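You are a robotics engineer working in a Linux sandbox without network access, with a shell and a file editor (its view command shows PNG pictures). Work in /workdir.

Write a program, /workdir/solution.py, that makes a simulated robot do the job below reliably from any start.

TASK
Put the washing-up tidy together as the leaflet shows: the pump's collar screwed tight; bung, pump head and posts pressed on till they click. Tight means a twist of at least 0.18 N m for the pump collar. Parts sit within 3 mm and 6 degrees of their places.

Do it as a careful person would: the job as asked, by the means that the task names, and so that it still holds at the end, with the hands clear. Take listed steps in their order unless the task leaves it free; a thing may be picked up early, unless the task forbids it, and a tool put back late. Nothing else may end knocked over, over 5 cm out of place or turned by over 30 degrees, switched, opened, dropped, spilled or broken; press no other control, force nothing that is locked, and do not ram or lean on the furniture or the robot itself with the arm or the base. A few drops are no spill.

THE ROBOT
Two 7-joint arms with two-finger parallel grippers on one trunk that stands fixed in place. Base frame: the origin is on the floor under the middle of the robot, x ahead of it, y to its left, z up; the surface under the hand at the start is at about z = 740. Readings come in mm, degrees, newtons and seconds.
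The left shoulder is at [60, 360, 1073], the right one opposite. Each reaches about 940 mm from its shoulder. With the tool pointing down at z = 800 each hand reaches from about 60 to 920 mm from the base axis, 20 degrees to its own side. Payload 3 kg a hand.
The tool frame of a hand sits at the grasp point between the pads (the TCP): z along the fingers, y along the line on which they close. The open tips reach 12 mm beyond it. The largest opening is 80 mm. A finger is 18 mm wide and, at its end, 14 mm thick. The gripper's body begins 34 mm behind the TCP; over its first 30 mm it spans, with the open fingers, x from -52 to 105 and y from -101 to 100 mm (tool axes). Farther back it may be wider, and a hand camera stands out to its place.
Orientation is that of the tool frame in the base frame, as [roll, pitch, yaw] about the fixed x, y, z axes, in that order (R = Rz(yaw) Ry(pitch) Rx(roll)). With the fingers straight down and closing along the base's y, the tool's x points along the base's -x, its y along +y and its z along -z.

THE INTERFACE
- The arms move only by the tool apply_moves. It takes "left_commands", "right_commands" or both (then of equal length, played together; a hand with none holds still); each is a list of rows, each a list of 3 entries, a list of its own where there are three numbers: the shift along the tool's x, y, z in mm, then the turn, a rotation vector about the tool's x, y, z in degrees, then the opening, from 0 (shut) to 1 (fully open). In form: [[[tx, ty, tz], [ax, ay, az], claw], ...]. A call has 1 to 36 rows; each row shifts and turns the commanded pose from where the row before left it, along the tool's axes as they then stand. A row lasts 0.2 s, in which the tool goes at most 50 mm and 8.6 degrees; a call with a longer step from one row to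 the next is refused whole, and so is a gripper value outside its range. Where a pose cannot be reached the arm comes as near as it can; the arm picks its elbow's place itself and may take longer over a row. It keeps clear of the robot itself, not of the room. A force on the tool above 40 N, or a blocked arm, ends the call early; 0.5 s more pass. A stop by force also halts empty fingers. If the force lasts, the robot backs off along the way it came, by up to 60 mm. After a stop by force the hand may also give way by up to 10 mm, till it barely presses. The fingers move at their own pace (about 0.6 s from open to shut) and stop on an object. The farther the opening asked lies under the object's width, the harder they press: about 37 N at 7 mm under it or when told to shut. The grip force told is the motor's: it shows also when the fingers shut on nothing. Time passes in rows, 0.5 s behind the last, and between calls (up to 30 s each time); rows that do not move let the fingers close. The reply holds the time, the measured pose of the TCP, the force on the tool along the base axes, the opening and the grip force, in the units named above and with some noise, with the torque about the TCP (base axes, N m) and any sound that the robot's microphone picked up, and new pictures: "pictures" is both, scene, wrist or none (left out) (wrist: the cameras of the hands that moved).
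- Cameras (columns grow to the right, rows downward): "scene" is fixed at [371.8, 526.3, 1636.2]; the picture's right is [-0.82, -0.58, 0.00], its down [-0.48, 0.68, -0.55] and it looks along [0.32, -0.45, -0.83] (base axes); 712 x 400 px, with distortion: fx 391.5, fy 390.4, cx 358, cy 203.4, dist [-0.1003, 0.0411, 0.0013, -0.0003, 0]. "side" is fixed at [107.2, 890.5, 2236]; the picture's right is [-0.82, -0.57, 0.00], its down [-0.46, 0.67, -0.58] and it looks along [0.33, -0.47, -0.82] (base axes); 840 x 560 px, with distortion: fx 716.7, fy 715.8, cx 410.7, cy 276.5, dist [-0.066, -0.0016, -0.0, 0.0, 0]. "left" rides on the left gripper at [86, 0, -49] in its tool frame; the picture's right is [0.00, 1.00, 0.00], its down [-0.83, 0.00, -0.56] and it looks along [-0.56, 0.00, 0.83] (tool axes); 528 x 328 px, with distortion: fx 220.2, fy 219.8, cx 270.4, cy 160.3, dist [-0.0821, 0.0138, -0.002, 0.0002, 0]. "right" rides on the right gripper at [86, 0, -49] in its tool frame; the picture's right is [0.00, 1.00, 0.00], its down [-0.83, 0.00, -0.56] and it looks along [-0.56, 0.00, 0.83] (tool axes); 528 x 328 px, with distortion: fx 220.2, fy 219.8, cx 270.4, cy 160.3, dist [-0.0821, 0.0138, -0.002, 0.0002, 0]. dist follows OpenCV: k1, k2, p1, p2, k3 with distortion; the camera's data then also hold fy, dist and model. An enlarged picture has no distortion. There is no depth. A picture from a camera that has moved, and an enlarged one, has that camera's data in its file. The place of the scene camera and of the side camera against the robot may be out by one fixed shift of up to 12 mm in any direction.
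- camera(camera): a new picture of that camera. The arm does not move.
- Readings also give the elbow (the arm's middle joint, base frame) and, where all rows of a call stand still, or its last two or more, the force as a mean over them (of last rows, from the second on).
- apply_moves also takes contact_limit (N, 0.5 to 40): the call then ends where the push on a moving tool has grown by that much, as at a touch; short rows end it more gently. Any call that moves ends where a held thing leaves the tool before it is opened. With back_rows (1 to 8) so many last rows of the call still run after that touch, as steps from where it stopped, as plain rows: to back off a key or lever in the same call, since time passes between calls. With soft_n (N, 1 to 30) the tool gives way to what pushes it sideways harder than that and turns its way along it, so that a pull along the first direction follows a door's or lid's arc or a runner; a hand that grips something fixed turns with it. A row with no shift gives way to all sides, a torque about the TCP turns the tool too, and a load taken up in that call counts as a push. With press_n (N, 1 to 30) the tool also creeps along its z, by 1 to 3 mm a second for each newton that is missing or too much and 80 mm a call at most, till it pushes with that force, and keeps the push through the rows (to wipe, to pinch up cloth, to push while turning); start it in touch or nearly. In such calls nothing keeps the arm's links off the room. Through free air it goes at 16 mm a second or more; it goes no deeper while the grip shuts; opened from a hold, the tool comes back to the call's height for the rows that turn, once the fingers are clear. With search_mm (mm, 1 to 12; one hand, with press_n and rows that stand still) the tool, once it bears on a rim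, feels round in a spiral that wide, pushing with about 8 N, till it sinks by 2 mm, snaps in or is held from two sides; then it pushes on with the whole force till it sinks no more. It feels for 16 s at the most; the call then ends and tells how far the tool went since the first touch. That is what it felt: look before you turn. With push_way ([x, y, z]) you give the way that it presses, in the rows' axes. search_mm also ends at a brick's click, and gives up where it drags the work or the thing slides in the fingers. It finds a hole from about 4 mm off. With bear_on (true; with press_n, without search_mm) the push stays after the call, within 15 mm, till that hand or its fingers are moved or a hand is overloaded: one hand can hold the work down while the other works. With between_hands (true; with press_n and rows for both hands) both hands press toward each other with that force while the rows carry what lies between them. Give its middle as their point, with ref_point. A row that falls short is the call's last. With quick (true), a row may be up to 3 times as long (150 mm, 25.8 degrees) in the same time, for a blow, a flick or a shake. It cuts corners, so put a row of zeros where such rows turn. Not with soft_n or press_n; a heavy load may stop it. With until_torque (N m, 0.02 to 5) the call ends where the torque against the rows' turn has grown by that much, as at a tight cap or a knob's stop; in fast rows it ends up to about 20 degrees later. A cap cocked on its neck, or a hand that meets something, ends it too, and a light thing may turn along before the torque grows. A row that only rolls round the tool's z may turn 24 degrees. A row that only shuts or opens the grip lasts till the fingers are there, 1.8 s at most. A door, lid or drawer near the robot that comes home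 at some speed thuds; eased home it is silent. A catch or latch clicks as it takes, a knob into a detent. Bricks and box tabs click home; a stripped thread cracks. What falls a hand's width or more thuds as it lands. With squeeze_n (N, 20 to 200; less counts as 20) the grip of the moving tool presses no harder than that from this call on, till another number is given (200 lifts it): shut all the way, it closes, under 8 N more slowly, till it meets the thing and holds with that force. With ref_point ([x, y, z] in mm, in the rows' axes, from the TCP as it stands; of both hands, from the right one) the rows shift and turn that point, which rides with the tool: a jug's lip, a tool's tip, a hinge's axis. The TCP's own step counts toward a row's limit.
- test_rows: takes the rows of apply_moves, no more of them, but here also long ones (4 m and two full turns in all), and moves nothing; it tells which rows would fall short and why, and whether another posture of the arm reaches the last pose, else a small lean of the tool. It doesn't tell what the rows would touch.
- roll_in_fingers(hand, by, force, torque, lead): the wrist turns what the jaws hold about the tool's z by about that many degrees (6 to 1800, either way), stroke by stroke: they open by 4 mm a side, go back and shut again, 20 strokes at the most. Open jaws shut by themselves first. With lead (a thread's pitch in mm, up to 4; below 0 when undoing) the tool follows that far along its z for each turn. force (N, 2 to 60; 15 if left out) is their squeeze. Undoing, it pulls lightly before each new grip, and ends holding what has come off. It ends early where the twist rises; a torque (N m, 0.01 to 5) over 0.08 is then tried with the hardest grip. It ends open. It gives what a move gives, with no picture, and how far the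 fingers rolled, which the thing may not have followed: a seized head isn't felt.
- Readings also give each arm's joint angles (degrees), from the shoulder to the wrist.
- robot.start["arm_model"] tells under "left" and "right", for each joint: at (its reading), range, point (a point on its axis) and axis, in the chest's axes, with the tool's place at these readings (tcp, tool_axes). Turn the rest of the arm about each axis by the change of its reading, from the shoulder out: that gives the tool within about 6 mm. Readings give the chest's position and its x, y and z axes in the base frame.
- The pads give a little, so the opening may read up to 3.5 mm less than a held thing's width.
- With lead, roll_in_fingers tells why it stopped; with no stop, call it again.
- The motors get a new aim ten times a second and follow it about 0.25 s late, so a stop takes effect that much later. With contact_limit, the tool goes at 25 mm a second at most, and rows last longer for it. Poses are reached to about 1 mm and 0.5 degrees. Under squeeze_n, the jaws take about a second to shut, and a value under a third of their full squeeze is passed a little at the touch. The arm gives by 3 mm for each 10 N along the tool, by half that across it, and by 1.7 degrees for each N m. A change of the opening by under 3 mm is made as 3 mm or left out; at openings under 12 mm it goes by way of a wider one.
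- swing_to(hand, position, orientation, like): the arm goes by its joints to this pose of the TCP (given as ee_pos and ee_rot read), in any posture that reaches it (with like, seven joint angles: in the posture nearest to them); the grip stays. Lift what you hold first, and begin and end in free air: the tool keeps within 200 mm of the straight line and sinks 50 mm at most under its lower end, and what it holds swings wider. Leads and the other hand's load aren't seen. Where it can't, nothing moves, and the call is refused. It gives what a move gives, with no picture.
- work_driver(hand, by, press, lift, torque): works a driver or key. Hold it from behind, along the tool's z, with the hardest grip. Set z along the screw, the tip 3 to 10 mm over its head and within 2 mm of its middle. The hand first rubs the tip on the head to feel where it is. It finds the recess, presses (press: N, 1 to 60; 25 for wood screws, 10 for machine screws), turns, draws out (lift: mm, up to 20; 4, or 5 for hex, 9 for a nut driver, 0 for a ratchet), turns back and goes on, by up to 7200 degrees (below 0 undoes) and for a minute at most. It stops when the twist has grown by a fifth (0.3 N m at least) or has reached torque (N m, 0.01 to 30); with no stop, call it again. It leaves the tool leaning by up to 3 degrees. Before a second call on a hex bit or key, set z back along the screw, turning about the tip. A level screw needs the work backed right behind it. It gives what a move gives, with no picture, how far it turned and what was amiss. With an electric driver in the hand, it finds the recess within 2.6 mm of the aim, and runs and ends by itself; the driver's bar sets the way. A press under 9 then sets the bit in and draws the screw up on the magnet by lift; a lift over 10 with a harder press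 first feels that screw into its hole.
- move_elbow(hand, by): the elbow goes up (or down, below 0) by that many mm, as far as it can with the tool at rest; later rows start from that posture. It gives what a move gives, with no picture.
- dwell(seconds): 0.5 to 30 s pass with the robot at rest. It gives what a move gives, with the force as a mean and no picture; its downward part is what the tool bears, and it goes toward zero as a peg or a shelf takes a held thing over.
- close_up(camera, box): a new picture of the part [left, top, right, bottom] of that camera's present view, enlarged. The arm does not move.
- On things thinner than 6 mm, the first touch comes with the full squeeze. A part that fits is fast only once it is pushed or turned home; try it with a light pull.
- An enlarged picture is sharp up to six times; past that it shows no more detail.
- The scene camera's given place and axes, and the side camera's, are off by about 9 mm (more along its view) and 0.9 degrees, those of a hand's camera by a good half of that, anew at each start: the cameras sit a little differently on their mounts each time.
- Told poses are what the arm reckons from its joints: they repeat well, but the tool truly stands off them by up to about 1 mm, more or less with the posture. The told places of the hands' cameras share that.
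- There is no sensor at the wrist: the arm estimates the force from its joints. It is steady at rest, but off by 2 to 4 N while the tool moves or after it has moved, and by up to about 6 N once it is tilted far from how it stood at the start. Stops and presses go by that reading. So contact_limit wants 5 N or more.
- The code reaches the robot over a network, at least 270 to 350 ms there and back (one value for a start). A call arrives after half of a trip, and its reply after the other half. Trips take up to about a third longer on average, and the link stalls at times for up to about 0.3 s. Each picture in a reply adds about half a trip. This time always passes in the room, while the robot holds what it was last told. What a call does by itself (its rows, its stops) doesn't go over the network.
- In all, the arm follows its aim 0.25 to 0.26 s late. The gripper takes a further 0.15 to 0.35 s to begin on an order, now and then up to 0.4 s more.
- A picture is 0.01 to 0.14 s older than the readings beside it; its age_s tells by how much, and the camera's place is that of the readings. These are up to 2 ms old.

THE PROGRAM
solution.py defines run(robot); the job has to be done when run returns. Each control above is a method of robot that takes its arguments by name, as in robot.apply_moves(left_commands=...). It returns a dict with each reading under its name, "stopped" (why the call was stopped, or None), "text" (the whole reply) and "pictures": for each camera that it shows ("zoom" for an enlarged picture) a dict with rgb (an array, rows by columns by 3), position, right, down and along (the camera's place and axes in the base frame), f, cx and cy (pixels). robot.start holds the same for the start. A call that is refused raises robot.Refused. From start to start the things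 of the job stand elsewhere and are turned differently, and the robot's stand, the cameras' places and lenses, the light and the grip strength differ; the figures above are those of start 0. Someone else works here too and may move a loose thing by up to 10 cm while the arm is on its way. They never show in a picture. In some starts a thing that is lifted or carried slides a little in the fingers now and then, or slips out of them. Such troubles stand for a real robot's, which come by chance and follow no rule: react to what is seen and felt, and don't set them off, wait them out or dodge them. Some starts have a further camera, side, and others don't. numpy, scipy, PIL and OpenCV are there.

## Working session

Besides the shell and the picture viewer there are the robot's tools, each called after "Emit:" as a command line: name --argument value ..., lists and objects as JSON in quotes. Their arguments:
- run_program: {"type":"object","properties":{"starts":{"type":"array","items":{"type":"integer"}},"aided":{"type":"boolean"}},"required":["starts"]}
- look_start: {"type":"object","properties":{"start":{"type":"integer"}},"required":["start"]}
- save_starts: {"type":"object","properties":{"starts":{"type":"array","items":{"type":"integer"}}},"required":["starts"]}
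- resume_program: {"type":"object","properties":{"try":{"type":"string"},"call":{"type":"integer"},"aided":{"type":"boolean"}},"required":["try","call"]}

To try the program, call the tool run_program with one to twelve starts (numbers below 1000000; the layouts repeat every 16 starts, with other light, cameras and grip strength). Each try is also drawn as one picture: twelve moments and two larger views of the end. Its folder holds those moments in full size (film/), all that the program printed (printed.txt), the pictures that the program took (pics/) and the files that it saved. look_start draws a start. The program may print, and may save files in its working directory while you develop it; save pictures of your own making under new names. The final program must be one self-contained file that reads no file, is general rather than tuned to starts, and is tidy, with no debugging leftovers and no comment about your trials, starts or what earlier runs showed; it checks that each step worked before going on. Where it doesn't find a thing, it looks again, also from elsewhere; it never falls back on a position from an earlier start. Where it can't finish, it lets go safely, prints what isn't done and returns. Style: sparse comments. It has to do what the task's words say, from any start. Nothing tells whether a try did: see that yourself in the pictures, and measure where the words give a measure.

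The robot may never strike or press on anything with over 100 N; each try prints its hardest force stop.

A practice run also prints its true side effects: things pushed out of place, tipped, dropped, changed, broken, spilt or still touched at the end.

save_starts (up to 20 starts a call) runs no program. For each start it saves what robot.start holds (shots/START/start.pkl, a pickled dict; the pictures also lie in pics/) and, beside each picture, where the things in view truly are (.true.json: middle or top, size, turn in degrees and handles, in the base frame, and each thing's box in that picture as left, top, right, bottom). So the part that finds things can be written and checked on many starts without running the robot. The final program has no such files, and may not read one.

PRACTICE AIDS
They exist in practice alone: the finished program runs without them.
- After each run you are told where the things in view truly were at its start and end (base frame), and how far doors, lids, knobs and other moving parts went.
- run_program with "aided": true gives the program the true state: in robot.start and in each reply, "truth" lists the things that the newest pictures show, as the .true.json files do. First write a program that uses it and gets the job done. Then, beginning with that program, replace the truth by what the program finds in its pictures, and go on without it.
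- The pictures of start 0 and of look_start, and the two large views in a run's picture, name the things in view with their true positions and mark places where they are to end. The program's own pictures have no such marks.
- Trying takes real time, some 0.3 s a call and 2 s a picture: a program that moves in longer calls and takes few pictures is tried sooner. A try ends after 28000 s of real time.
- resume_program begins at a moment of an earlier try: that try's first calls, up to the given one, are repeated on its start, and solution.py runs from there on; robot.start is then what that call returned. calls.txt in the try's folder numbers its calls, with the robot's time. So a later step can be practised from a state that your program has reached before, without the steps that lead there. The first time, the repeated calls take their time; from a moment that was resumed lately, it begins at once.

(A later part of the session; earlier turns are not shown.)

```bash
cd /workdir && sed -n 480,1045p solution.py
```

```text
# ---------------------------------------------------------------- fitting shapes to pictures

# Middle and width of each colour's tone, relative to the table's.
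COLOURS = {
    "wood": ((0, 0.02, 0), (0.06, 0.1, 1.0)), "tan": ((-0.11, -0.12, 0.1), (0.055, 0.085, 0.9)),
    "green": ((-0.55, -0.3, -0.9), (0.22, 0.22, 0.95)), "red": ((0.9, -0.15, -0.5), (0.47, 0.4, 1.2)),
    "amber": ((0.26, 0.2, -0.7), (0.17, 0.42, 1.0)), "gold": ((0.02, 0.62, -0.3), (0.17, 0.42, 1.0)),
    "white": ((-0.23, -0.36, 0.4), (0.1, 0.15, 0.75)), "black": ((-0.17, -0.28, -1.1), (0.16, 0.25, 0.75)),
    "bamboo": ((-0.01, 0.12, -0.1), (0.08, 0.12, 0.9)), "steel": ((-0.15, -0.22, -0.1), (0.12, 0.2, 0.7))}


def tone(rgb):
    """Log red over green, log green over blue, and log brightness."""
    return np.log(rgb + 6) @ np.float32([[1, 0, 1 / 3], [-1, 1, 1 / 3], [0, -1, 1 / 3]])


def tinted(tones, colour):
    middle, width = np.float32(COLOURS[colour])
    d = ((tones - middle) / width) ** 2
    return np.exp(-(d * d) @ np.ones(3, np.float32))


class View:
    """An enlarged picture of a hand's camera, with what was in front of the scene when it was taken."""
    BINS = 8

    def __init__(self, picture, lens, screens):
        u, _, vt = np.linalg.svd(np.c_[picture["right"], picture["down"], picture["along"]])
        self.told, self.lens, self.screens = pose(u @ vt, picture["position"]), lens, screens
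        self.f, self.centre = picture["f"], np.array([picture["cx"], picture["cy"]]) - 0.5
        self.rgb = np.ascontiguousarray(picture["rgb"], np.uint8)
        self.size = np.array(self.rgb.shape[1::-1])
        self.maps = {}

    @property
    def camera(self):
        return self.told @ step(self.lens.offset)

    def image(self):
        return cv2.GaussianBlur(self.rgb.astype(np.float32), (0, 0), 0.7)

    def edges(self):
        """Per pixel: the strength of a thinned edge, and the direction across it."""
        smooth = cv2.GaussianBlur(self.image, (0, 0), 0.7)
        gx, gy = cv2.Sobel(smooth, -1, 1, 0) / 8, cv2.Sobel(smooth, -1, 0, 1) / 8
        a, b, c = (gx * gx).mean(2), (gx * gy).mean(2), (gy * gy).mean(2)
        way = 0.5 * np.arctan2(2 * b, a - c)
        strength = np.sqrt(np.hypot(a - c, 2 * b)) * np.sqrt(110 / (smooth.mean(2) + 20))
        low = max(1.0, 2.5 * np.percentile(strength, 35))
        dx, dy = (np.int16(50 * strength * g(way)) for g in (np.cos, np.sin))
        return strength * (cv2.Canny(dx, dy, 50 * low, 90 * low, L2gradient=True) > 0), way

    def edge_distance(self):
        """For each direction, the distance in quarter pixels to the nearest edge that runs that way."""
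        strength, way = self.edges
        runs = [(strength > 0) & (np.abs(wrap(way * self.BINS / np.pi - k, self.BINS)) < 1) for k in range(self.BINS)]
        return np.uint8([np.minimum(4 * cv2.distanceTransform(np.uint8(~run), cv2.DIST_L2, 3), 255) for run in runs])

    def outside(self, hulls, margin):
        """A mask of the pixels that lie a margin away from some convex bodies."""
        mask = np.ones(self.rgb.shape[:2], np.uint8)
        for hull in hulls:
            if apply(inv(self.camera), hull)[:, 2].min() > 10:
                cv2.fillConvexPoly(mask, cv2.convexHull(np.int32(self.project(hull))), 0)
        return cv2.erode(mask, np.ones((2 * margin + 1,) * 2))

    def unscreened(self):
        return self.outside([apply(T, hull) for shape, T in self.screens for hull in shape.hulls], 7)

    def evidence(self, cue, clutter):
        """A blurred map of a colour, of upright edges, or of level ones off the clutter by twice their heading."""
        blur = 2.0 * self.f / (self.camera[2, 3] - TABLE)
        if cue == "seen":
            return np.float32(self.unscreened)
        if cue in COLOURS:
            return cv2.GaussianBlur(tinted(tone(self.image) - self.lens.wood, cue), (0, 0), blur / 2) * self.unscreened
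        strength, way = self.edges
        v, u = np.nonzero(strength * self.unscreened * self.outside([] if cue == "upright" else clutter, 4))
        across = np.c_[np.cos(way[v, u]), np.sin(way[v, u])]
        n = unit(np.c_[across, -((np.c_[u, v] - self.centre) * across).sum(1) / self.f]) @ self.camera[:3, :3].T
        twice = 2 * np.arctan2(n[:, 0], -n[:, 1])
        worth = {"cos": np.cos(twice), "sin": np.sin(twice), "upright": 1.3 * np.exp(-(n[:, 2] / 0.1) ** 2) - 0.3}[cue]
        out = np.zeros_like(strength)
        out[v, u] = worth * strength[v, u] / (strength[v, u] + 4)
        return cv2.GaussianBlur(out, (0, 0), blur) * np.float32(2.5 * blur)

    def support(self, blur):
        """How much nearer to an edge each pixel is than its neighbours are on the whole."""
        if blur not in self.maps:
            near = np.float32(120 * np.exp(-0.5 * (np.arange(256) / 4 / blur) ** 2))[self.edge_distance]
            span = (int(8 * blur) + 9,) * 2
            self.maps[blur] = np.int8([m - 0.7 * cv2.blur(m, span) for m in near])
        return self.maps[blur]

    def project(self, points, camera=None):
        q = apply(inv(self.camera if camera is None else camera), points)
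        return q[..., :2] / np.maximum(q[..., 2:], 1e-3) * self.f + self.centre

    def inside(self, uv, margin=4):
        return ((uv >= margin) & (uv < self.size - 1 - margin)).all(-1)

    def hidden(self, points, others=()):
        eye, out = self.camera[:3, 3], np.zeros(len(points), bool)
        rays = unit(points - eye)
        for shape, T in [*self.screens, *others]:
            to = apply(T, shape.middle) - eye
            near = np.flatnonzero(~out & (to @ to - np.maximum(rays @ to, 0) ** 2 < shape.reach ** 2))
            if len(near):
                out[near] = shape.hides(apply(inv(T), eye), apply(inv(T), points[near]), 1.0)
        return out

    def outline(self, shape, T, others, count):
        """The edges of a shape that should show: world points, pixels and normals in the picture."""
        eye = apply(inv(T), self.camera[:3, 3])
        pitch = max(3 * np.linalg.norm(eye - shape.middle) / self.f, shape.length / count)
        points, tangents = shape.edges(eye, pitch)
        points, tangents = apply(T, points), tangents @ T[:3, :3].T
        uv = self.project(points)
        keep = np.flatnonzero(self.inside(uv))
        keep = keep[~self.hidden(points[keep], others)]
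        along = unit(self.project(points[keep] + 0.1 * tangents[keep]) - uv[keep])
        return points[keep], uv[keep], np.c_[-along[:, 1], along[:, 0]]

    def bin(self, normals):
        return np.round(np.arctan2(normals[:, 1], normals[:, 0]) * self.BINS / np.pi).astype(int) % self.BINS

    def flow(self, points, frame):
        """Pixels per mm and per degree as the points move with a frame: points by 2 by 6."""
        uv = self.project(points)
        local = apply(inv(frame), points)
        return np.stack([self.project(apply(frame @ nudge, local)) - uv for nudge in NUDGES], -1) / 1e-3

    def nearest_edge(self, uv, normals, span):
        """Offsets along the normals to the best edge within the span, and how clear each is."""
        offsets = np.arange(-span - 1.5, span + 1.6, 0.5)
        along, profile = np.c_[-normals[:, 1], normals[:, 0]], 0
        for side in (-1.5, -0.5, 0.5, 1.5):
            at = np.float32(uv[:, None] + offsets[:, None] * normals[:, None] + side * along[:, None])
            profile = profile + cv2.remap(self.image, at, None, cv2.INTER_CUBIC, borderMode=cv2.BORDER_REPLICATE) / 4
        slope = np.linalg.norm(profile[:, 2:] - profile[:, :-2], axis=2)
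        before, peak, after, offsets = slope[:, :-2], slope[:, 1:-1], slope[:, 2:], offsets[2:-2]
        worth = ((peak >= after) & (peak > before)) * peak / (peak + 8) * np.exp(-0.5 * (offsets / (0.6 * span)) ** 2)
        best = np.arange(len(uv)), worth.argmax(1)
        a, b, c = before[best], peak[best], after[best]
        clear = (worth[best] > 0) * np.clip((b - 2) / 8, 0, 1)
        return (offsets[best[1]] + 0.25 * (a - c) / np.minimum(a - 2 * b + c, -1e-6)) * (clear > 0), clear

    def match(self, shape, T, others=(), play=0):
        """The share of the shape's edges that the picture bears out, within some pixels' play, and their count."""
        _, uv, normals = self.outline(shape, T, others, 400)
        (u, v), bins = np.round(uv).astype(int).T, self.bin(normals)
        near = [np.count_nonzero(self.edge_distance[bins, v + dv, u + du] < 6) * (1 - 0.03 * np.hypot(du, dv))
                for du, dv in itertools.product(range(-play, play + 1), repeat=2)]
        return max(near) / max(len(uv), 1), len(uv)

    def backing(self, shape, T, others, play=0):
        """Edge points that are borne out less those that are not, to compare poses that show unequal outlines."""
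        share, count = self.match(shape, T, others, play)
        return (share - 0.4) * count

    def faces(self, shape, T):
        """Whether the picture looks well at one end of a thing, and so can tell an open end from a closed one."""
        return abs(unit(apply(inv(T), self.camera[:3, 3]) - shape.middle)[2]) > 0.65

    def likelier(self, shape, T, rival, others, margin=12):
        return rival if self.backing(shape, rival, others) > self.backing(shape, T, others) + margin else T


NUDGES = [step(d) for d in 1e-3 * np.eye(6)]
SAMPLES = np.random.default_rng(0).uniform(-1, 1, (4000, 6))
SAMPLES[0] = 0


def hunt(views, shape, T, frame, doubt, others):
    """Coarse to fine search for the pose whose outline lies on edges; doubt is the range along and about the frame."""
    doubt = np.array(doubt, float)
    held, reach, total = inv(frame) @ T, doubt.copy(), np.zeros(6)
    for count in (3000, 1000, 600, 400, 400, 400):
        here = frame @ step(total)
        tries = SAMPLES[:count] * reach
        score, blurs = -0.02 * (((total + tries) / doubt) ** 2).sum(1), []
        for view in views:
            points, uv, normals = view.outline(shape, here @ held, others, 170)
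            if len(uv) < 8:
                continue
            flow = view.flow(points, here)
            travel = np.sqrt(((flow * reach) ** 2).sum((1, 2)).mean())
            blurs.append(1.2 * 2 ** int(np.clip(np.log2(travel / 5), 0, 3)))
            moved = (uv + 0.5).astype(np.float32) + np.float32(tries @ flow.reshape(-1, 6).T).reshape(count, -1, 2)
            u, v = np.moveaxis(np.clip(moved.astype(int), 0, view.size - 1), -1, 0)
            score += view.support(blurs[-1])[view.bin(normals), v, u].sum(1) / 120 / (len(uv) + 30)
        total += tries[score.argmax()]
        reach *= 0.45
        if count < 1000 and max(blurs, default=0) < 1.3:
            break
    return frame @ step(total) @ held


def polish(views, shape, T, frame, prior, sigma, others=(), lenses=(), spans=(3, 2, 2)):
    """Least squares on the edges, drawn toward a prior pose by sigma; the given lenses' offsets are fitted too."""
    held = inv(frame) @ prior
    weights = np.concatenate([sigma] + [lens.SIGMA for lens in lenses]) ** -2.0
    for span in spans:
        here = T @ inv(held)
        H = np.diag(weights)
        g = -weights * np.concatenate([unstep(inv(frame) @ here)] + [lens.offset for lens in lenses])
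        for view in views:
            points, uv, normals = view.outline(shape, T, others, 900)
            if len(uv) < 8:
                continue
            offsets, clear = view.nearest_edge(uv, normals, span)
            J = np.zeros((len(uv), len(g)))
            J[:, :6] = np.einsum("nij,ni->nj", view.flow(points, here), normals)
            if view.lens in lenses:
                k = 6 + 6 * lenses.index(view.lens)
                J[:, k:k + 6] = -np.einsum("nij,ni->nj", view.flow(points, view.camera), normals)
            scale = max(0.6, span / 3.5)
            # Neighbouring points share their errors, and the shapes are true to about a quarter of a millimetre.
            noise = max(scale, 0.25 * view.f / np.linalg.norm(points.mean(0) - view.camera[:3, 3]))
            w = clear / (1 + (offsets / scale) ** 2) ** 2 / noise ** 2 * min(0.15, 25 / len(uv))
            H += J.T @ (J * w[:, None])
            g += J.T @ (w * offsets)
        change = np.linalg.solve(H, g)
        T = here @ step(change[:6]) @ held
        for k, lens in enumerate(lenses):
            lens.offset = lens.offset + change[6 + 6 * k:12 + 6 * k]
    return T


def fit(views, shape, T, doubt, others=(), frame=None):
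    """The pose within the doubt of T that fits the views best."""
    if frame is None:
        frame = shift(*apply(T, shape.middle))
    return polish(views, shape, hunt(views, shape, T, frame, doubt, others), frame, T, np.array(doubt) / 2, others)


def swivel(view, shape, T, others):
    """The pose, turned about its own z where that fits a picture clearly better."""
    best = max((T @ turn("z", yaw) for yaw in range(-60, 61, 2)), key=lambda P: view.backing(shape, P, others, 1))
    best = polish([view], shape, best, best, best, np.array([0.5, 0.5, 0.5, 0.3, 0.3, 4]), others)
    return view.likelier(shape, T, best, others, 5)


def upended(shape, T):
    return T @ shift(z=shape.corners[:, 2].max()) @ turn("x", 180)


class Lens:
    """What is learnt about a hand's camera: how it sits off its told place, and how the table looks in it."""
    SIGMA = np.array([4, 4, 4, 0.5, 0.5, 0.5])

    def __init__(self):
        self.offset = np.zeros(6)
        self.wood = None


def calibrate(views, T, doubt, least):
    """Fits the base and the offsets of both cameras, from the least count of views each; returns its pose, or None."""
    seen = []
    for view in views:
        own = fit([view], BASE, T, doubt)
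        share, count = view.match(BASE, own)
        if share > 0.42 and count > 60:
            points, uv, _ = view.outline(BASE, own, (), 100)
            seen.append((view, apply(inv(own), points), uv))
    views = [view for view, _, _ in seen]
    lenses = [lens for lens, count in collections.Counter(view.lens for view in views).items() if count >= least]
    if len(lenses) < 2:
        return None
    frame, prior, sigma = shift(*T[:2, 3], TABLE), flat(T), np.array([20, 20, 0.3, 0.1, 0.1, 5])
    before = np.concatenate([np.zeros(6)] + [lens.offset for lens in lenses])

    def placed(x):
        for k, lens in enumerate(lenses):
            lens.offset = x[6 + 6 * k:12 + 6 * k]
        return frame @ step(x[:6]) @ inv(frame) @ prior

    def misfit(x):
        B = placed(x)
        errors = [(view.project(apply(B, local)) - uv).ravel() * 2 / len(uv) ** 0.5 for view, local, uv in seen]
        return np.concatenate(errors + [x / np.concatenate([sigma] + [lens.SIGMA for lens in lenses])])

    T = placed(least_squares(misfit, before, loss="soft_l1", max_nfev=15).x)
    T = polish(views, BASE, T, frame, prior, sigma, lenses=lenses)
    if np.percentile([view.match(BASE, T)[0] for view in views], 15) > 0.5:
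        return flat(T)
    placed(before)
    return None


# ---------------------------------------------------------------- finding things without a guess

def learn_wood(views):
    """Sets a camera's table tone to the commonest woody one on the table's plane."""
    grid, tones = np.mgrid[380:860:6, -480:480:6, TABLE:TABLE + 1].reshape(3, -1).T, []
    for view in views:
        uv = view.project(grid)
        u, v = uv[view.inside(uv)].astype(int).T
        tones.append(tone(view.image[v, u]))
    tones = np.vstack(tones)
    wood = np.array([0.28, 0.44])
    for width in (2, 1.5, 1, 1, 1, 1):
        near = (np.abs(tones[:, :2] - wood) < width * np.array([0.05, 0.08])).all(1)
        wood = np.median(tones[near, :2], axis=0)
    views[0].lens.wood = np.float32([*wood, np.median(tones[near, 2])])


class Scan:
    """The evidence of several views, gathered in level layers over a patch of the table."""
    CELL, LAYER, BORDER = 3.0, 10.0, 85

    def __init__(self, views, low, high, clutter=()):
        self.views, self.low = views, np.array(low, float)
        self.size = ((np.array(high) - low) / self.CELL).astype(int)
        self.evidence = functools.lru_cache(5)(lambda cue: [view.evidence(cue, clutter) for view in views])
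        self.layers = {}

    def layer(self, cue, level):
        if (cue, level) not in self.layers:
            self.layers[cue, level] = self.gather(cue, level)
        return self.layers[cue, level]

    def gather(self, cue, level):
        total = 0
        for view, evidence in zip(self.views, self.evidence(cue)):
            lens = np.array([[view.f, 0, view.centre[0]], [0, view.f, view.centre[1]], [0, 0, 1]])
            plane = (inv(view.camera) @ shift(*self.low, TABLE + level * self.LAYER))[:3, [1, 0, 3]]
            total += cv2.warpPerspective(evidence, lens @ plane * [self.CELL, self.CELL, 1], self.size[::-1],
                                         flags=cv2.INTER_LINEAR | cv2.WARP_INVERSE_MAP)
        total = np.pad(total, self.BORDER)
        return total if cue == "seen" else total / np.maximum(self.layer("seen", level), 1.3)

    @staticmethod
    @functools.lru_cache(None)
    def template(kind, rest):
        """Sample points of a resting thing: on its edges, with their tangents, and in and around its body."""
        T, rng = kind.rests[rest], np.random.default_rng(0)
        eyes = apply(inv(T), [(0, 0, 900), (-400, 0, 700), (200, 350, 700), (200, -350, 700)])
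        points, tangents = map(np.vstack, zip(*[kind.shape.edges(eye, 2.0) for eye in eyes]))
        some = rng.choice(len(points), 110)
        skin = kind.shape.skin(max(2, kind.shape.reach // 20))
        skin = skin[~kind.shape.hides(eyes[0], skin, 4)]
        around = skin[rng.choice(len(skin), 3000)] + unit(rng.normal(size=(3000, 3)) * [1, 1, 0]) @ T[:3, :3] * 11
        around = around[kind.shape.distance(around) > 6][:40]
        return (apply(T, points[some]), tangents[some] @ T[:3, :3].T,
                apply(T, skin[rng.choice(len(skin), 40)]), apply(T, around))

    def score(self, kind, rest, yaw):
        points, tangents, body, around = self.template(kind, rest)
        twice, upright = 2 * (np.arctan2(tangents[:, 1], tangents[:, 0]) + np.radians(yaw)), abs(tangents[:, 2]) > 0.8
        total = np.zeros(self.size, np.float32)
        for cue, at, weights in (("cos", points, np.cos(twice) * ~upright), ("sin", points, np.sin(twice) * ~upright),
                                 ("upright", points, upright * 1.0),
                                 (kind.colour, body, np.full(len(body), kind.vivid)),
                                 (kind.colour, around, np.full(len(around), -kind.vivid))):
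            cells = apply(turn("z", yaw), at + 3 * UP) / [self.CELL, self.CELL, self.LAYER]
            for (i, j, level), weight in zip(np.round(cells).astype(int) + [self.BORDER, self.BORDER, 0], weights):
                if abs(weight) > 0.15:
                    patch = self.layer(cue, level)[i:i + self.size[0], j:j + self.size[1]]
                    cv2.scaleAdd(patch, weight / len(at), total, total)
        return total

    def guesses(self, kind, rests):
        """Likely poses of a kind of thing, the best first."""
        found, kept = [], []
        for rest in rests:
            for yaw in kind.yaws(rest):
                score = self.score(kind, rest, yaw)
                peaks = np.argwhere(score == cv2.dilate(score, np.ones((7, 7))))
                found += [(score[i, j], rest, yaw, self.low + self.CELL * np.array([i, j]))
                          for i, j in peaks[np.argsort(-score[tuple(peaks.T)])[:40]]]
        for _, rest, yaw, place in sorted(found, key=lambda guess: -guess[0]):
            if not any(rest == r and abs(wrap(yaw - y)) < 35 and np.linalg.norm(place - p) < 0.25 * kind.shape.reach
                       for r, y, p in kept):
                kept.append((rest, yaw, place))
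                yield shift(*place, TABLE + 3) @ turn("z", yaw) @ kind.rests[rest]

    def places(self, cells):
        return self.low + self.CELL * (np.array(cells) - self.BORDER)

    def table(self):
        """The lines that bound the table, as rows of an outward normal and an offset."""
        wood = cv2.morphologyEx(np.uint8(self.layer("wood", 0) > 0.35), cv2.MORPH_OPEN, np.ones((9, 9)))
        return ConvexHull(self.places(np.argwhere(wood))).equations

    def leaflet(self):
        """The leaflet faces the robot: a band of paper with bare table before it and at both its ends."""
        paper, wood = self.layer("white", 0), self.layer("wood", 0)
        ends = cv2.blur(wood, (12, 8))
        bare = np.roll(cv2.blur(wood, (136, 6)), 4, 0) + 0.4 * sum(np.roll(ends, (-4, s), (0, 1)) for s in (78, -78))
        score = np.roll(cv2.blur(paper, (136, 12)), -7, 0) * bare
        return shift(*self.places(np.unravel_index(score.argmax(), score.shape)) + [96, 0], TABLE) @ turn("z", -90)


def showing(views, shape, T, most=5):
    """The views that show most of a thing."""
    points = apply(T, shape.corners)[::1 + len(shape.corners) // 40]
    shown = []
    for view in views:
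        uv = view.project(points)
        u, v = uv[view.inside(uv)].astype(int).T
        size = view.f / np.linalg.norm(points.mean(0) - view.camera[:3, 3])
        shown.append(view.unscreened[v, u].sum() / len(points) * size ** 0.5)
    return [views[i] for i in np.argsort(shown)[::-1][:most] if shown[i] > 0.25 * max(shown)]


def likeness(views, kind, T, others, riders=()):
    """The shares of a thing's edges, with those of what rides on it, and of its colour that the views bear out."""
    whole = kind.shape.carrying(riders)
    matches = np.array([view.match(whole, T, others, 2 * (len(views) > 1)) for view in views]).reshape(-1, 2)
    others = [*others, *((shape, T @ local) for shape, local in riders)]
    skin, tints = apply(T, kind.shape.skin(max(2, kind.shape.reach // 8))), []
    for view in views:
        uv = view.project(skin)
        shown = np.flatnonzero(view.inside(uv))
        u, v = np.round(uv[shown[~view.hidden(skin[shown], others)]]).astype(int).T
        tints.extend(tinted(tone(view.image[v, u]) - view.lens.wood, kind.colour))
    return matches[:, 0] @ matches[:, 1] / (matches[:, 1].sum() + 5), sum(tints) / (len(tints) + 5)


class Thing:
    """A thing on the table, or one that is fitted and so moves with the base."""

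    def __init__(self, kind, T):
        self.kind, self.local, self.base = kind, T, None
        self.fallen = self.confirmed = False

    @property
    def pose(self):
        return self.local if self.base is None else self.base.pose @ self.local

    @pose.setter
    def pose(self, T):
        self.local = T if self.base is None else inv(self.base.pose) @ T

    def attach(self, base):
        T, self.base = self.pose, base
        self.pose = T

    @property
    def middle(self):
        return apply(self.pose, self.kind.shape.middle)


class Bench:
    """What is known to be on the table."""

    def __init__(self):
        self.things, self.sides = [], None

    @property
    def level(self):
        """The table's height; until the table has been surveyed, one that is over any part."""
        return TABLE + 175 * (self.sides is None)

    def named(self, *names):
        return [thing for thing in self.things if thing.kind.name in names]

    def solids(self, but=None):
        return [(thing.kind.shape, thing.pose) for thing in self.things
                if but is None or but not in (thing, thing.base)]

    def riders(self, base):
        return [(thing.kind.shape, thing.local) for thing in self.things if base and thing.base is base]

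    def holders(self, kind):
        return [tray.pose @ T for tray in self.named(*HOLDERS) for T in HOLDERS[tray.kind.name].get(kind.name, [])]

    def clutter(self):
        """The leaflet and the rims and fixtures of the trays, whose edges can be taken for a part's."""
        return [apply(thing.pose, hull) for thing in self.named("leaflet", "pump tray", "rail tray", "base")
                for hull in thing.kind.shape.hulls[thing.kind.name != "leaflet":]]

    def cloud(self, but=None):
        points = [apply(T, shape.skin(10 if shape is LEAFLET else 4)) for shape, T in self.solids(but)]
        points += [apply(leaflet.pose, WALL.skin(20)) for leaflet in self.named("leaflet")]
        points = np.vstack(points + [np.zeros((0, 3))])
        return points[points[:, 2] > TABLE + 3]

    def ground(self, points, inset=0.0, but=None):
        """The height of the table, a tray's floor or the base's floor under the points."""
        height = np.full(np.shape(points)[:-1], self.level)
        for thing in self.named("pump tray", "rail tray", "base"):
            half = thing.kind.shape.solids[0].half
            within = (np.abs(apply(inv(thing.pose), points)[..., :2]) < half[:2] - inset).all(-1)
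            height = np.where(within & (thing is not but), np.maximum(height, TABLE + 2 * half[2]), height)
        return height

    def margin(self, points):
        """How far points lie inside the table's edges."""
        return -(points[..., :2] @ self.sides[:, :2].T + self.sides[:, 2]).max(-1)

    def vacant(self, kind, T, but):
        """Whether a thing could be there: on the table, not on the leaflet, and not where another part stands."""
        skin, middle = apply(T, kind.shape.skin(max(4, kind.shape.reach // 8))), apply(T, kind.shape.middle)
        if self.sides is not None and self.margin(middle) < 5:
            return False
        for thing in self.things:
            if thing.kind.name == "leaflet":
                x, y, _ = apply(inv(thing.pose), middle)
                if y > 98 or (abs(x) < 215 and y > -115):
                    return False
            elif (thing is not but and thing.kind not in TRAYS and kind not in TRAYS
                  and np.linalg.norm(thing.middle - middle) < thing.kind.shape.reach + kind.shape.reach):
                # A like thing nearby lends its edges to a guess before or behind it.
                near = 20 if thing.kind is kind else 2
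                if (thing.kind.shape.distance(apply(inv(thing.pose), skin)) < near).mean() > 0.45:
                    return False
        return True

    def refit(self, views, kind, T, reach, but=None, settle=0):
        """Fits a thing about a guess; returns the pose and the shares of edges and colour that are borne out.

        With settle, its height is unknown at first, a lying thing may lean by that many degrees, and it is then
        put on what lies under it."""
        others, riders, upright = self.solids(but), self.riders(but), abs(T[2, 2]) > 0.9
        shape, slab = kind.shape.carrying(riders), kind in TRAYS or kind.name == "base"
        rise, lean = (2 if slab and len(views) == 1 else 0.3, 0.2) if kind.at_rest(T) else (2, 6)
        if settle:
            rise, lean = 7, lean if slab or (upright and kind.name != "bar" and len(views) > 1) else settle
        yaw = 0.1 if kind.fold == ROUND and upright else min(20, 60 * reach / kind.shape.reach)
        start, doubt = T, [reach, reach, rise, lean, lean, yaw]
        T = fit(views, shape, start, doubt, others)
        if shape in (CUP, COLLAR) and len(views) == 1 and but and but.base is None and views[0].faces(shape, T):
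            T = views[0].likelier(shape, T, fit(views, shape, upended(shape, start), doubt, others), others)
        corners = apply(T, kind.shape.corners)
        above = (corners[:, 2] - (TABLE if slab else self.ground(corners, 4))).min()
        holding = [H for H in self.holders(kind) if gap(H, T)[0] < 12 and T[2, 2] > 0.98]
        above = T[2, 3] - holding[0][2, 3] if holding else above
        if settle and (above < 2.5 or slab or holding):
            T = shift(z=-above) @ T
            sliding = np.array([2, 2, 0.01, 0.01, 0.01, 2])
            T = polish(views, shape, T, shift(*apply(T, shape.middle)), T, sliding, others)
        shares = likeness(views, kind, T, others, riders)
        if slab:
            T = flat(T)
        elif kind.fold == ROUND and not upright:
            T = T @ turn("z", heading(T[:3, :3].T @ np.cross(UP, T[:3, 2])))
        return T, *shares

    def search(self, scan, kind, rests, but=None):
        """The worth and the pose of the guess that the scan's views bear out best; the pose may be None."""
        def tried(T, reach, lean):
            T, edges, colour = self.refit(showing(scan.views, kind.shape, T), kind, T, reach, but, settle=lean)
            return (edges + 0.5 * min(colour, 0.6)) * (colour > 0.25 and self.vacant(kind, T, but)), edges, T

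        slab = kind in TRAYS or kind.name == "base"
        guesses = (T if slab else shift(z=self.ground(apply(T, kind.shape.middle)) - TABLE - 3) @ T
                   for T in scan.guesses(kind, rests))
        guesses = itertools.chain(self.holders(kind) if 0 in rests else [], guesses)
        guesses = (T for T in guesses if self.vacant(kind, T, but) and showing(scan.views, kind.shape, T))
        found = [tried(T, 10, 5) for T in itertools.islice(guesses, kind.guesses * len(rests))]
        for reach, lean in [(10, 20)] * any(rests) + [(6, 5)]:
            found += [tried(T, reach, lean) for _, _, T in sorted(found, key=lambda one: -one[0])[:3]]
        least = 0.3 if kind in TRAYS or self.sides is None else 0.48
        return max([(worth, T) for worth, edges, T in found if worth and edges > least],
                   key=lambda one: one[0], default=(0, None))


# ---------------------------------------------------------------- moving an arm
```

Emit:
run_program --starts '[200,201]'

```text
start 200: the program ran to its end; ended at 1271 s after 635 calls; force stops 0; side effects: none; picture: runs/045_start200/film.png
truly, at the start (base frame, mm): tidy base middle [596.0, -48.0, 758.0], turned -3.0 degrees; square soap flask middle [854.0, 213.0, 788.0], turned 6.0 degrees; pump tube middle [713.0, 250.0, 809.0], turned -92.0 degrees; sponge divider middle [603.0, -354.0, 777.0], turned -82.0 degrees; sponge divider middle [614.0, -433.0, 777.0], turned -82.0 degrees; brush holder middle [697.0, -180.0, 779.0], turned -118.0 degrees; bamboo bar middle [466.0, -253.0, 746.0], turned 18.0 degrees; pump collar middle [616.0, 344.0, 754.0], turned 6.0 degrees; pump head middle [644.0, 227.0, 759.0], turned 4.0 degrees; drain bung middle [608.0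, 235.0, 759.0], turned -92.0 degrees; rail post middle [722.0, -409.0, 827.0], turned -82.0 degrees; rail post middle [729.0, -463.0, 827.0], turned -82.0 degrees; pump insert middle [639.0, 303.0, 785.0], turned -92.0 degrees; rail insert middle [624.0, -392.0, 749.0], turned -82.0 degrees
truly, at the end (base frame, mm): tidy base middle [492.0, 21.0, 758.0], turned 89.0 degrees; square soap flask middle [503.0, -67.0, 801.0], turned -92.0 degrees; pump tube middle [503.0, -67.0, 827.0], turned -38.0 degrees; sponge divider middle [503.0, -4.0, 785.0], turned -91.0 degrees; sponge divider middle [504.0, 45.0, 785.0], turned 89.0 degrees; brush holder middle [505.0, 109.0, 792.0], turned -37.0 degrees; bamboo bar middle [450.0, 21.0, 908.0], turned 89.0 degrees; pump collar middle [503.0, -67.0, 847.0], turned 61.0 degrees; pump head middle [516.0, -67.0, 887.0], turned 91.0 degrees; drain bung middle [504.0, 21.0, 767.0], turned -151.0 degrees; rail post middle [452.0, 126.0, 836.0], turned 59.0 degrees; rail post middle [449.0, -84.0, 836.0], turned -90.0 degrees; rail insert middle [624.0, -392.0, 749.0], turned -82.0 degrees; pump insert middle [640.0, 302.0, 785.0], turned -92.0 degrees; tidy leaflet middle [915.0, -225.0, 873.0], turned -90.0 degrees
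Trying again: the bung slipped out of the fingers
Trying again: the tube slipped out of the fingers
Trying again: the divider slipped out of the fingers
Trying again: the right arm fell short of its aim
The tidy is assembled.

start 201: the program ran to its end; ended at 1074 s after 526 calls; force stops 0; side effects: none; picture: runs/045_start201/film.png
truly, at the start (base frame, mm): tidy base middle [664.0, 116.0, 758.0], turned -97.0 degrees; square soap flask middle [889.0, 409.0, 788.0], turned 157.0 degrees; pump tube middle [715.0, 392.0, 809.0], turned -89.0 degrees; sponge divider middle [634.0, -178.0, 777.0], turned -101.0 degrees; sponge divider middle [619.0, -257.0, 777.0], turned -101.0 degrees; brush holder middle [454.0, -3.0, 779.0], turned 161.0 degrees; bamboo bar middle [474.0, -89.0, 752.0], turned 179.0 degrees; pump collar middle [697.0, 501.0, 754.0], turned 19.0 degrees; pump head middle [632.0, 452.0, 759.0], turned -94.0 degrees; drain bung middle [668.0, 401.0, 754.0], turned 8.0 degrees; rail post middle [729.0, -267.0, 827.0], turned -101.0 degrees; rail post middle [719.0, -321.0, 827.0], turned -101.0 degrees; rail insert middle [641.0, -220.0, 749.0], turned -101.0 degrees; tidy leaflet middle [915.0, -75.0, 873.0], turned -90.0 degrees; pump insert middle [639.0, 441.0, 785.0], turned -89.0 degrees
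truly, at the end (base frame, mm): tidy base middle [570.0, 120.0, 758.0], turned 150.0 degrees; square soap flask middle [652.0, 86.0, 801.0], turned 59.0 degrees; pump tube middle [653.0, 86.0, 827.0], turned -117.0 degrees; sponge divider middle [597.0, 117.0, 785.0], turned -29.0 degrees; sponge divider middle [554.0, 142.0, 785.0], turned -30.0 degrees; brush holder middle [500.0, 174.0, 792.0], turned 154.0 degrees; bamboo bar middle [549.0, 84.0, 908.0], turned -30.0 degrees; pump collar middle [652.0, 86.0, 847.0], turned -59.0 degrees; pump head middle [659.0, 98.0, 887.0], turned 150.0 degrees; drain bung middle [576.0, 130.0, 767.0], turned 72.0 degrees; rail post middle [458.0, 136.0, 836.0], turned -16.0 degrees; rail post middle [640.0, 31.0, 836.0], turned -30.0 degrees; pump insert middle [639.0, 441.0, 785.0], turned -89.0 degrees; rail insert middle [641.0, -220.0, 749.0], turned -101.0 degrees
Trying again: the base slipped out of the fingers
Trying again: the bar slipped out of the fingers
The tidy is assembled.
```

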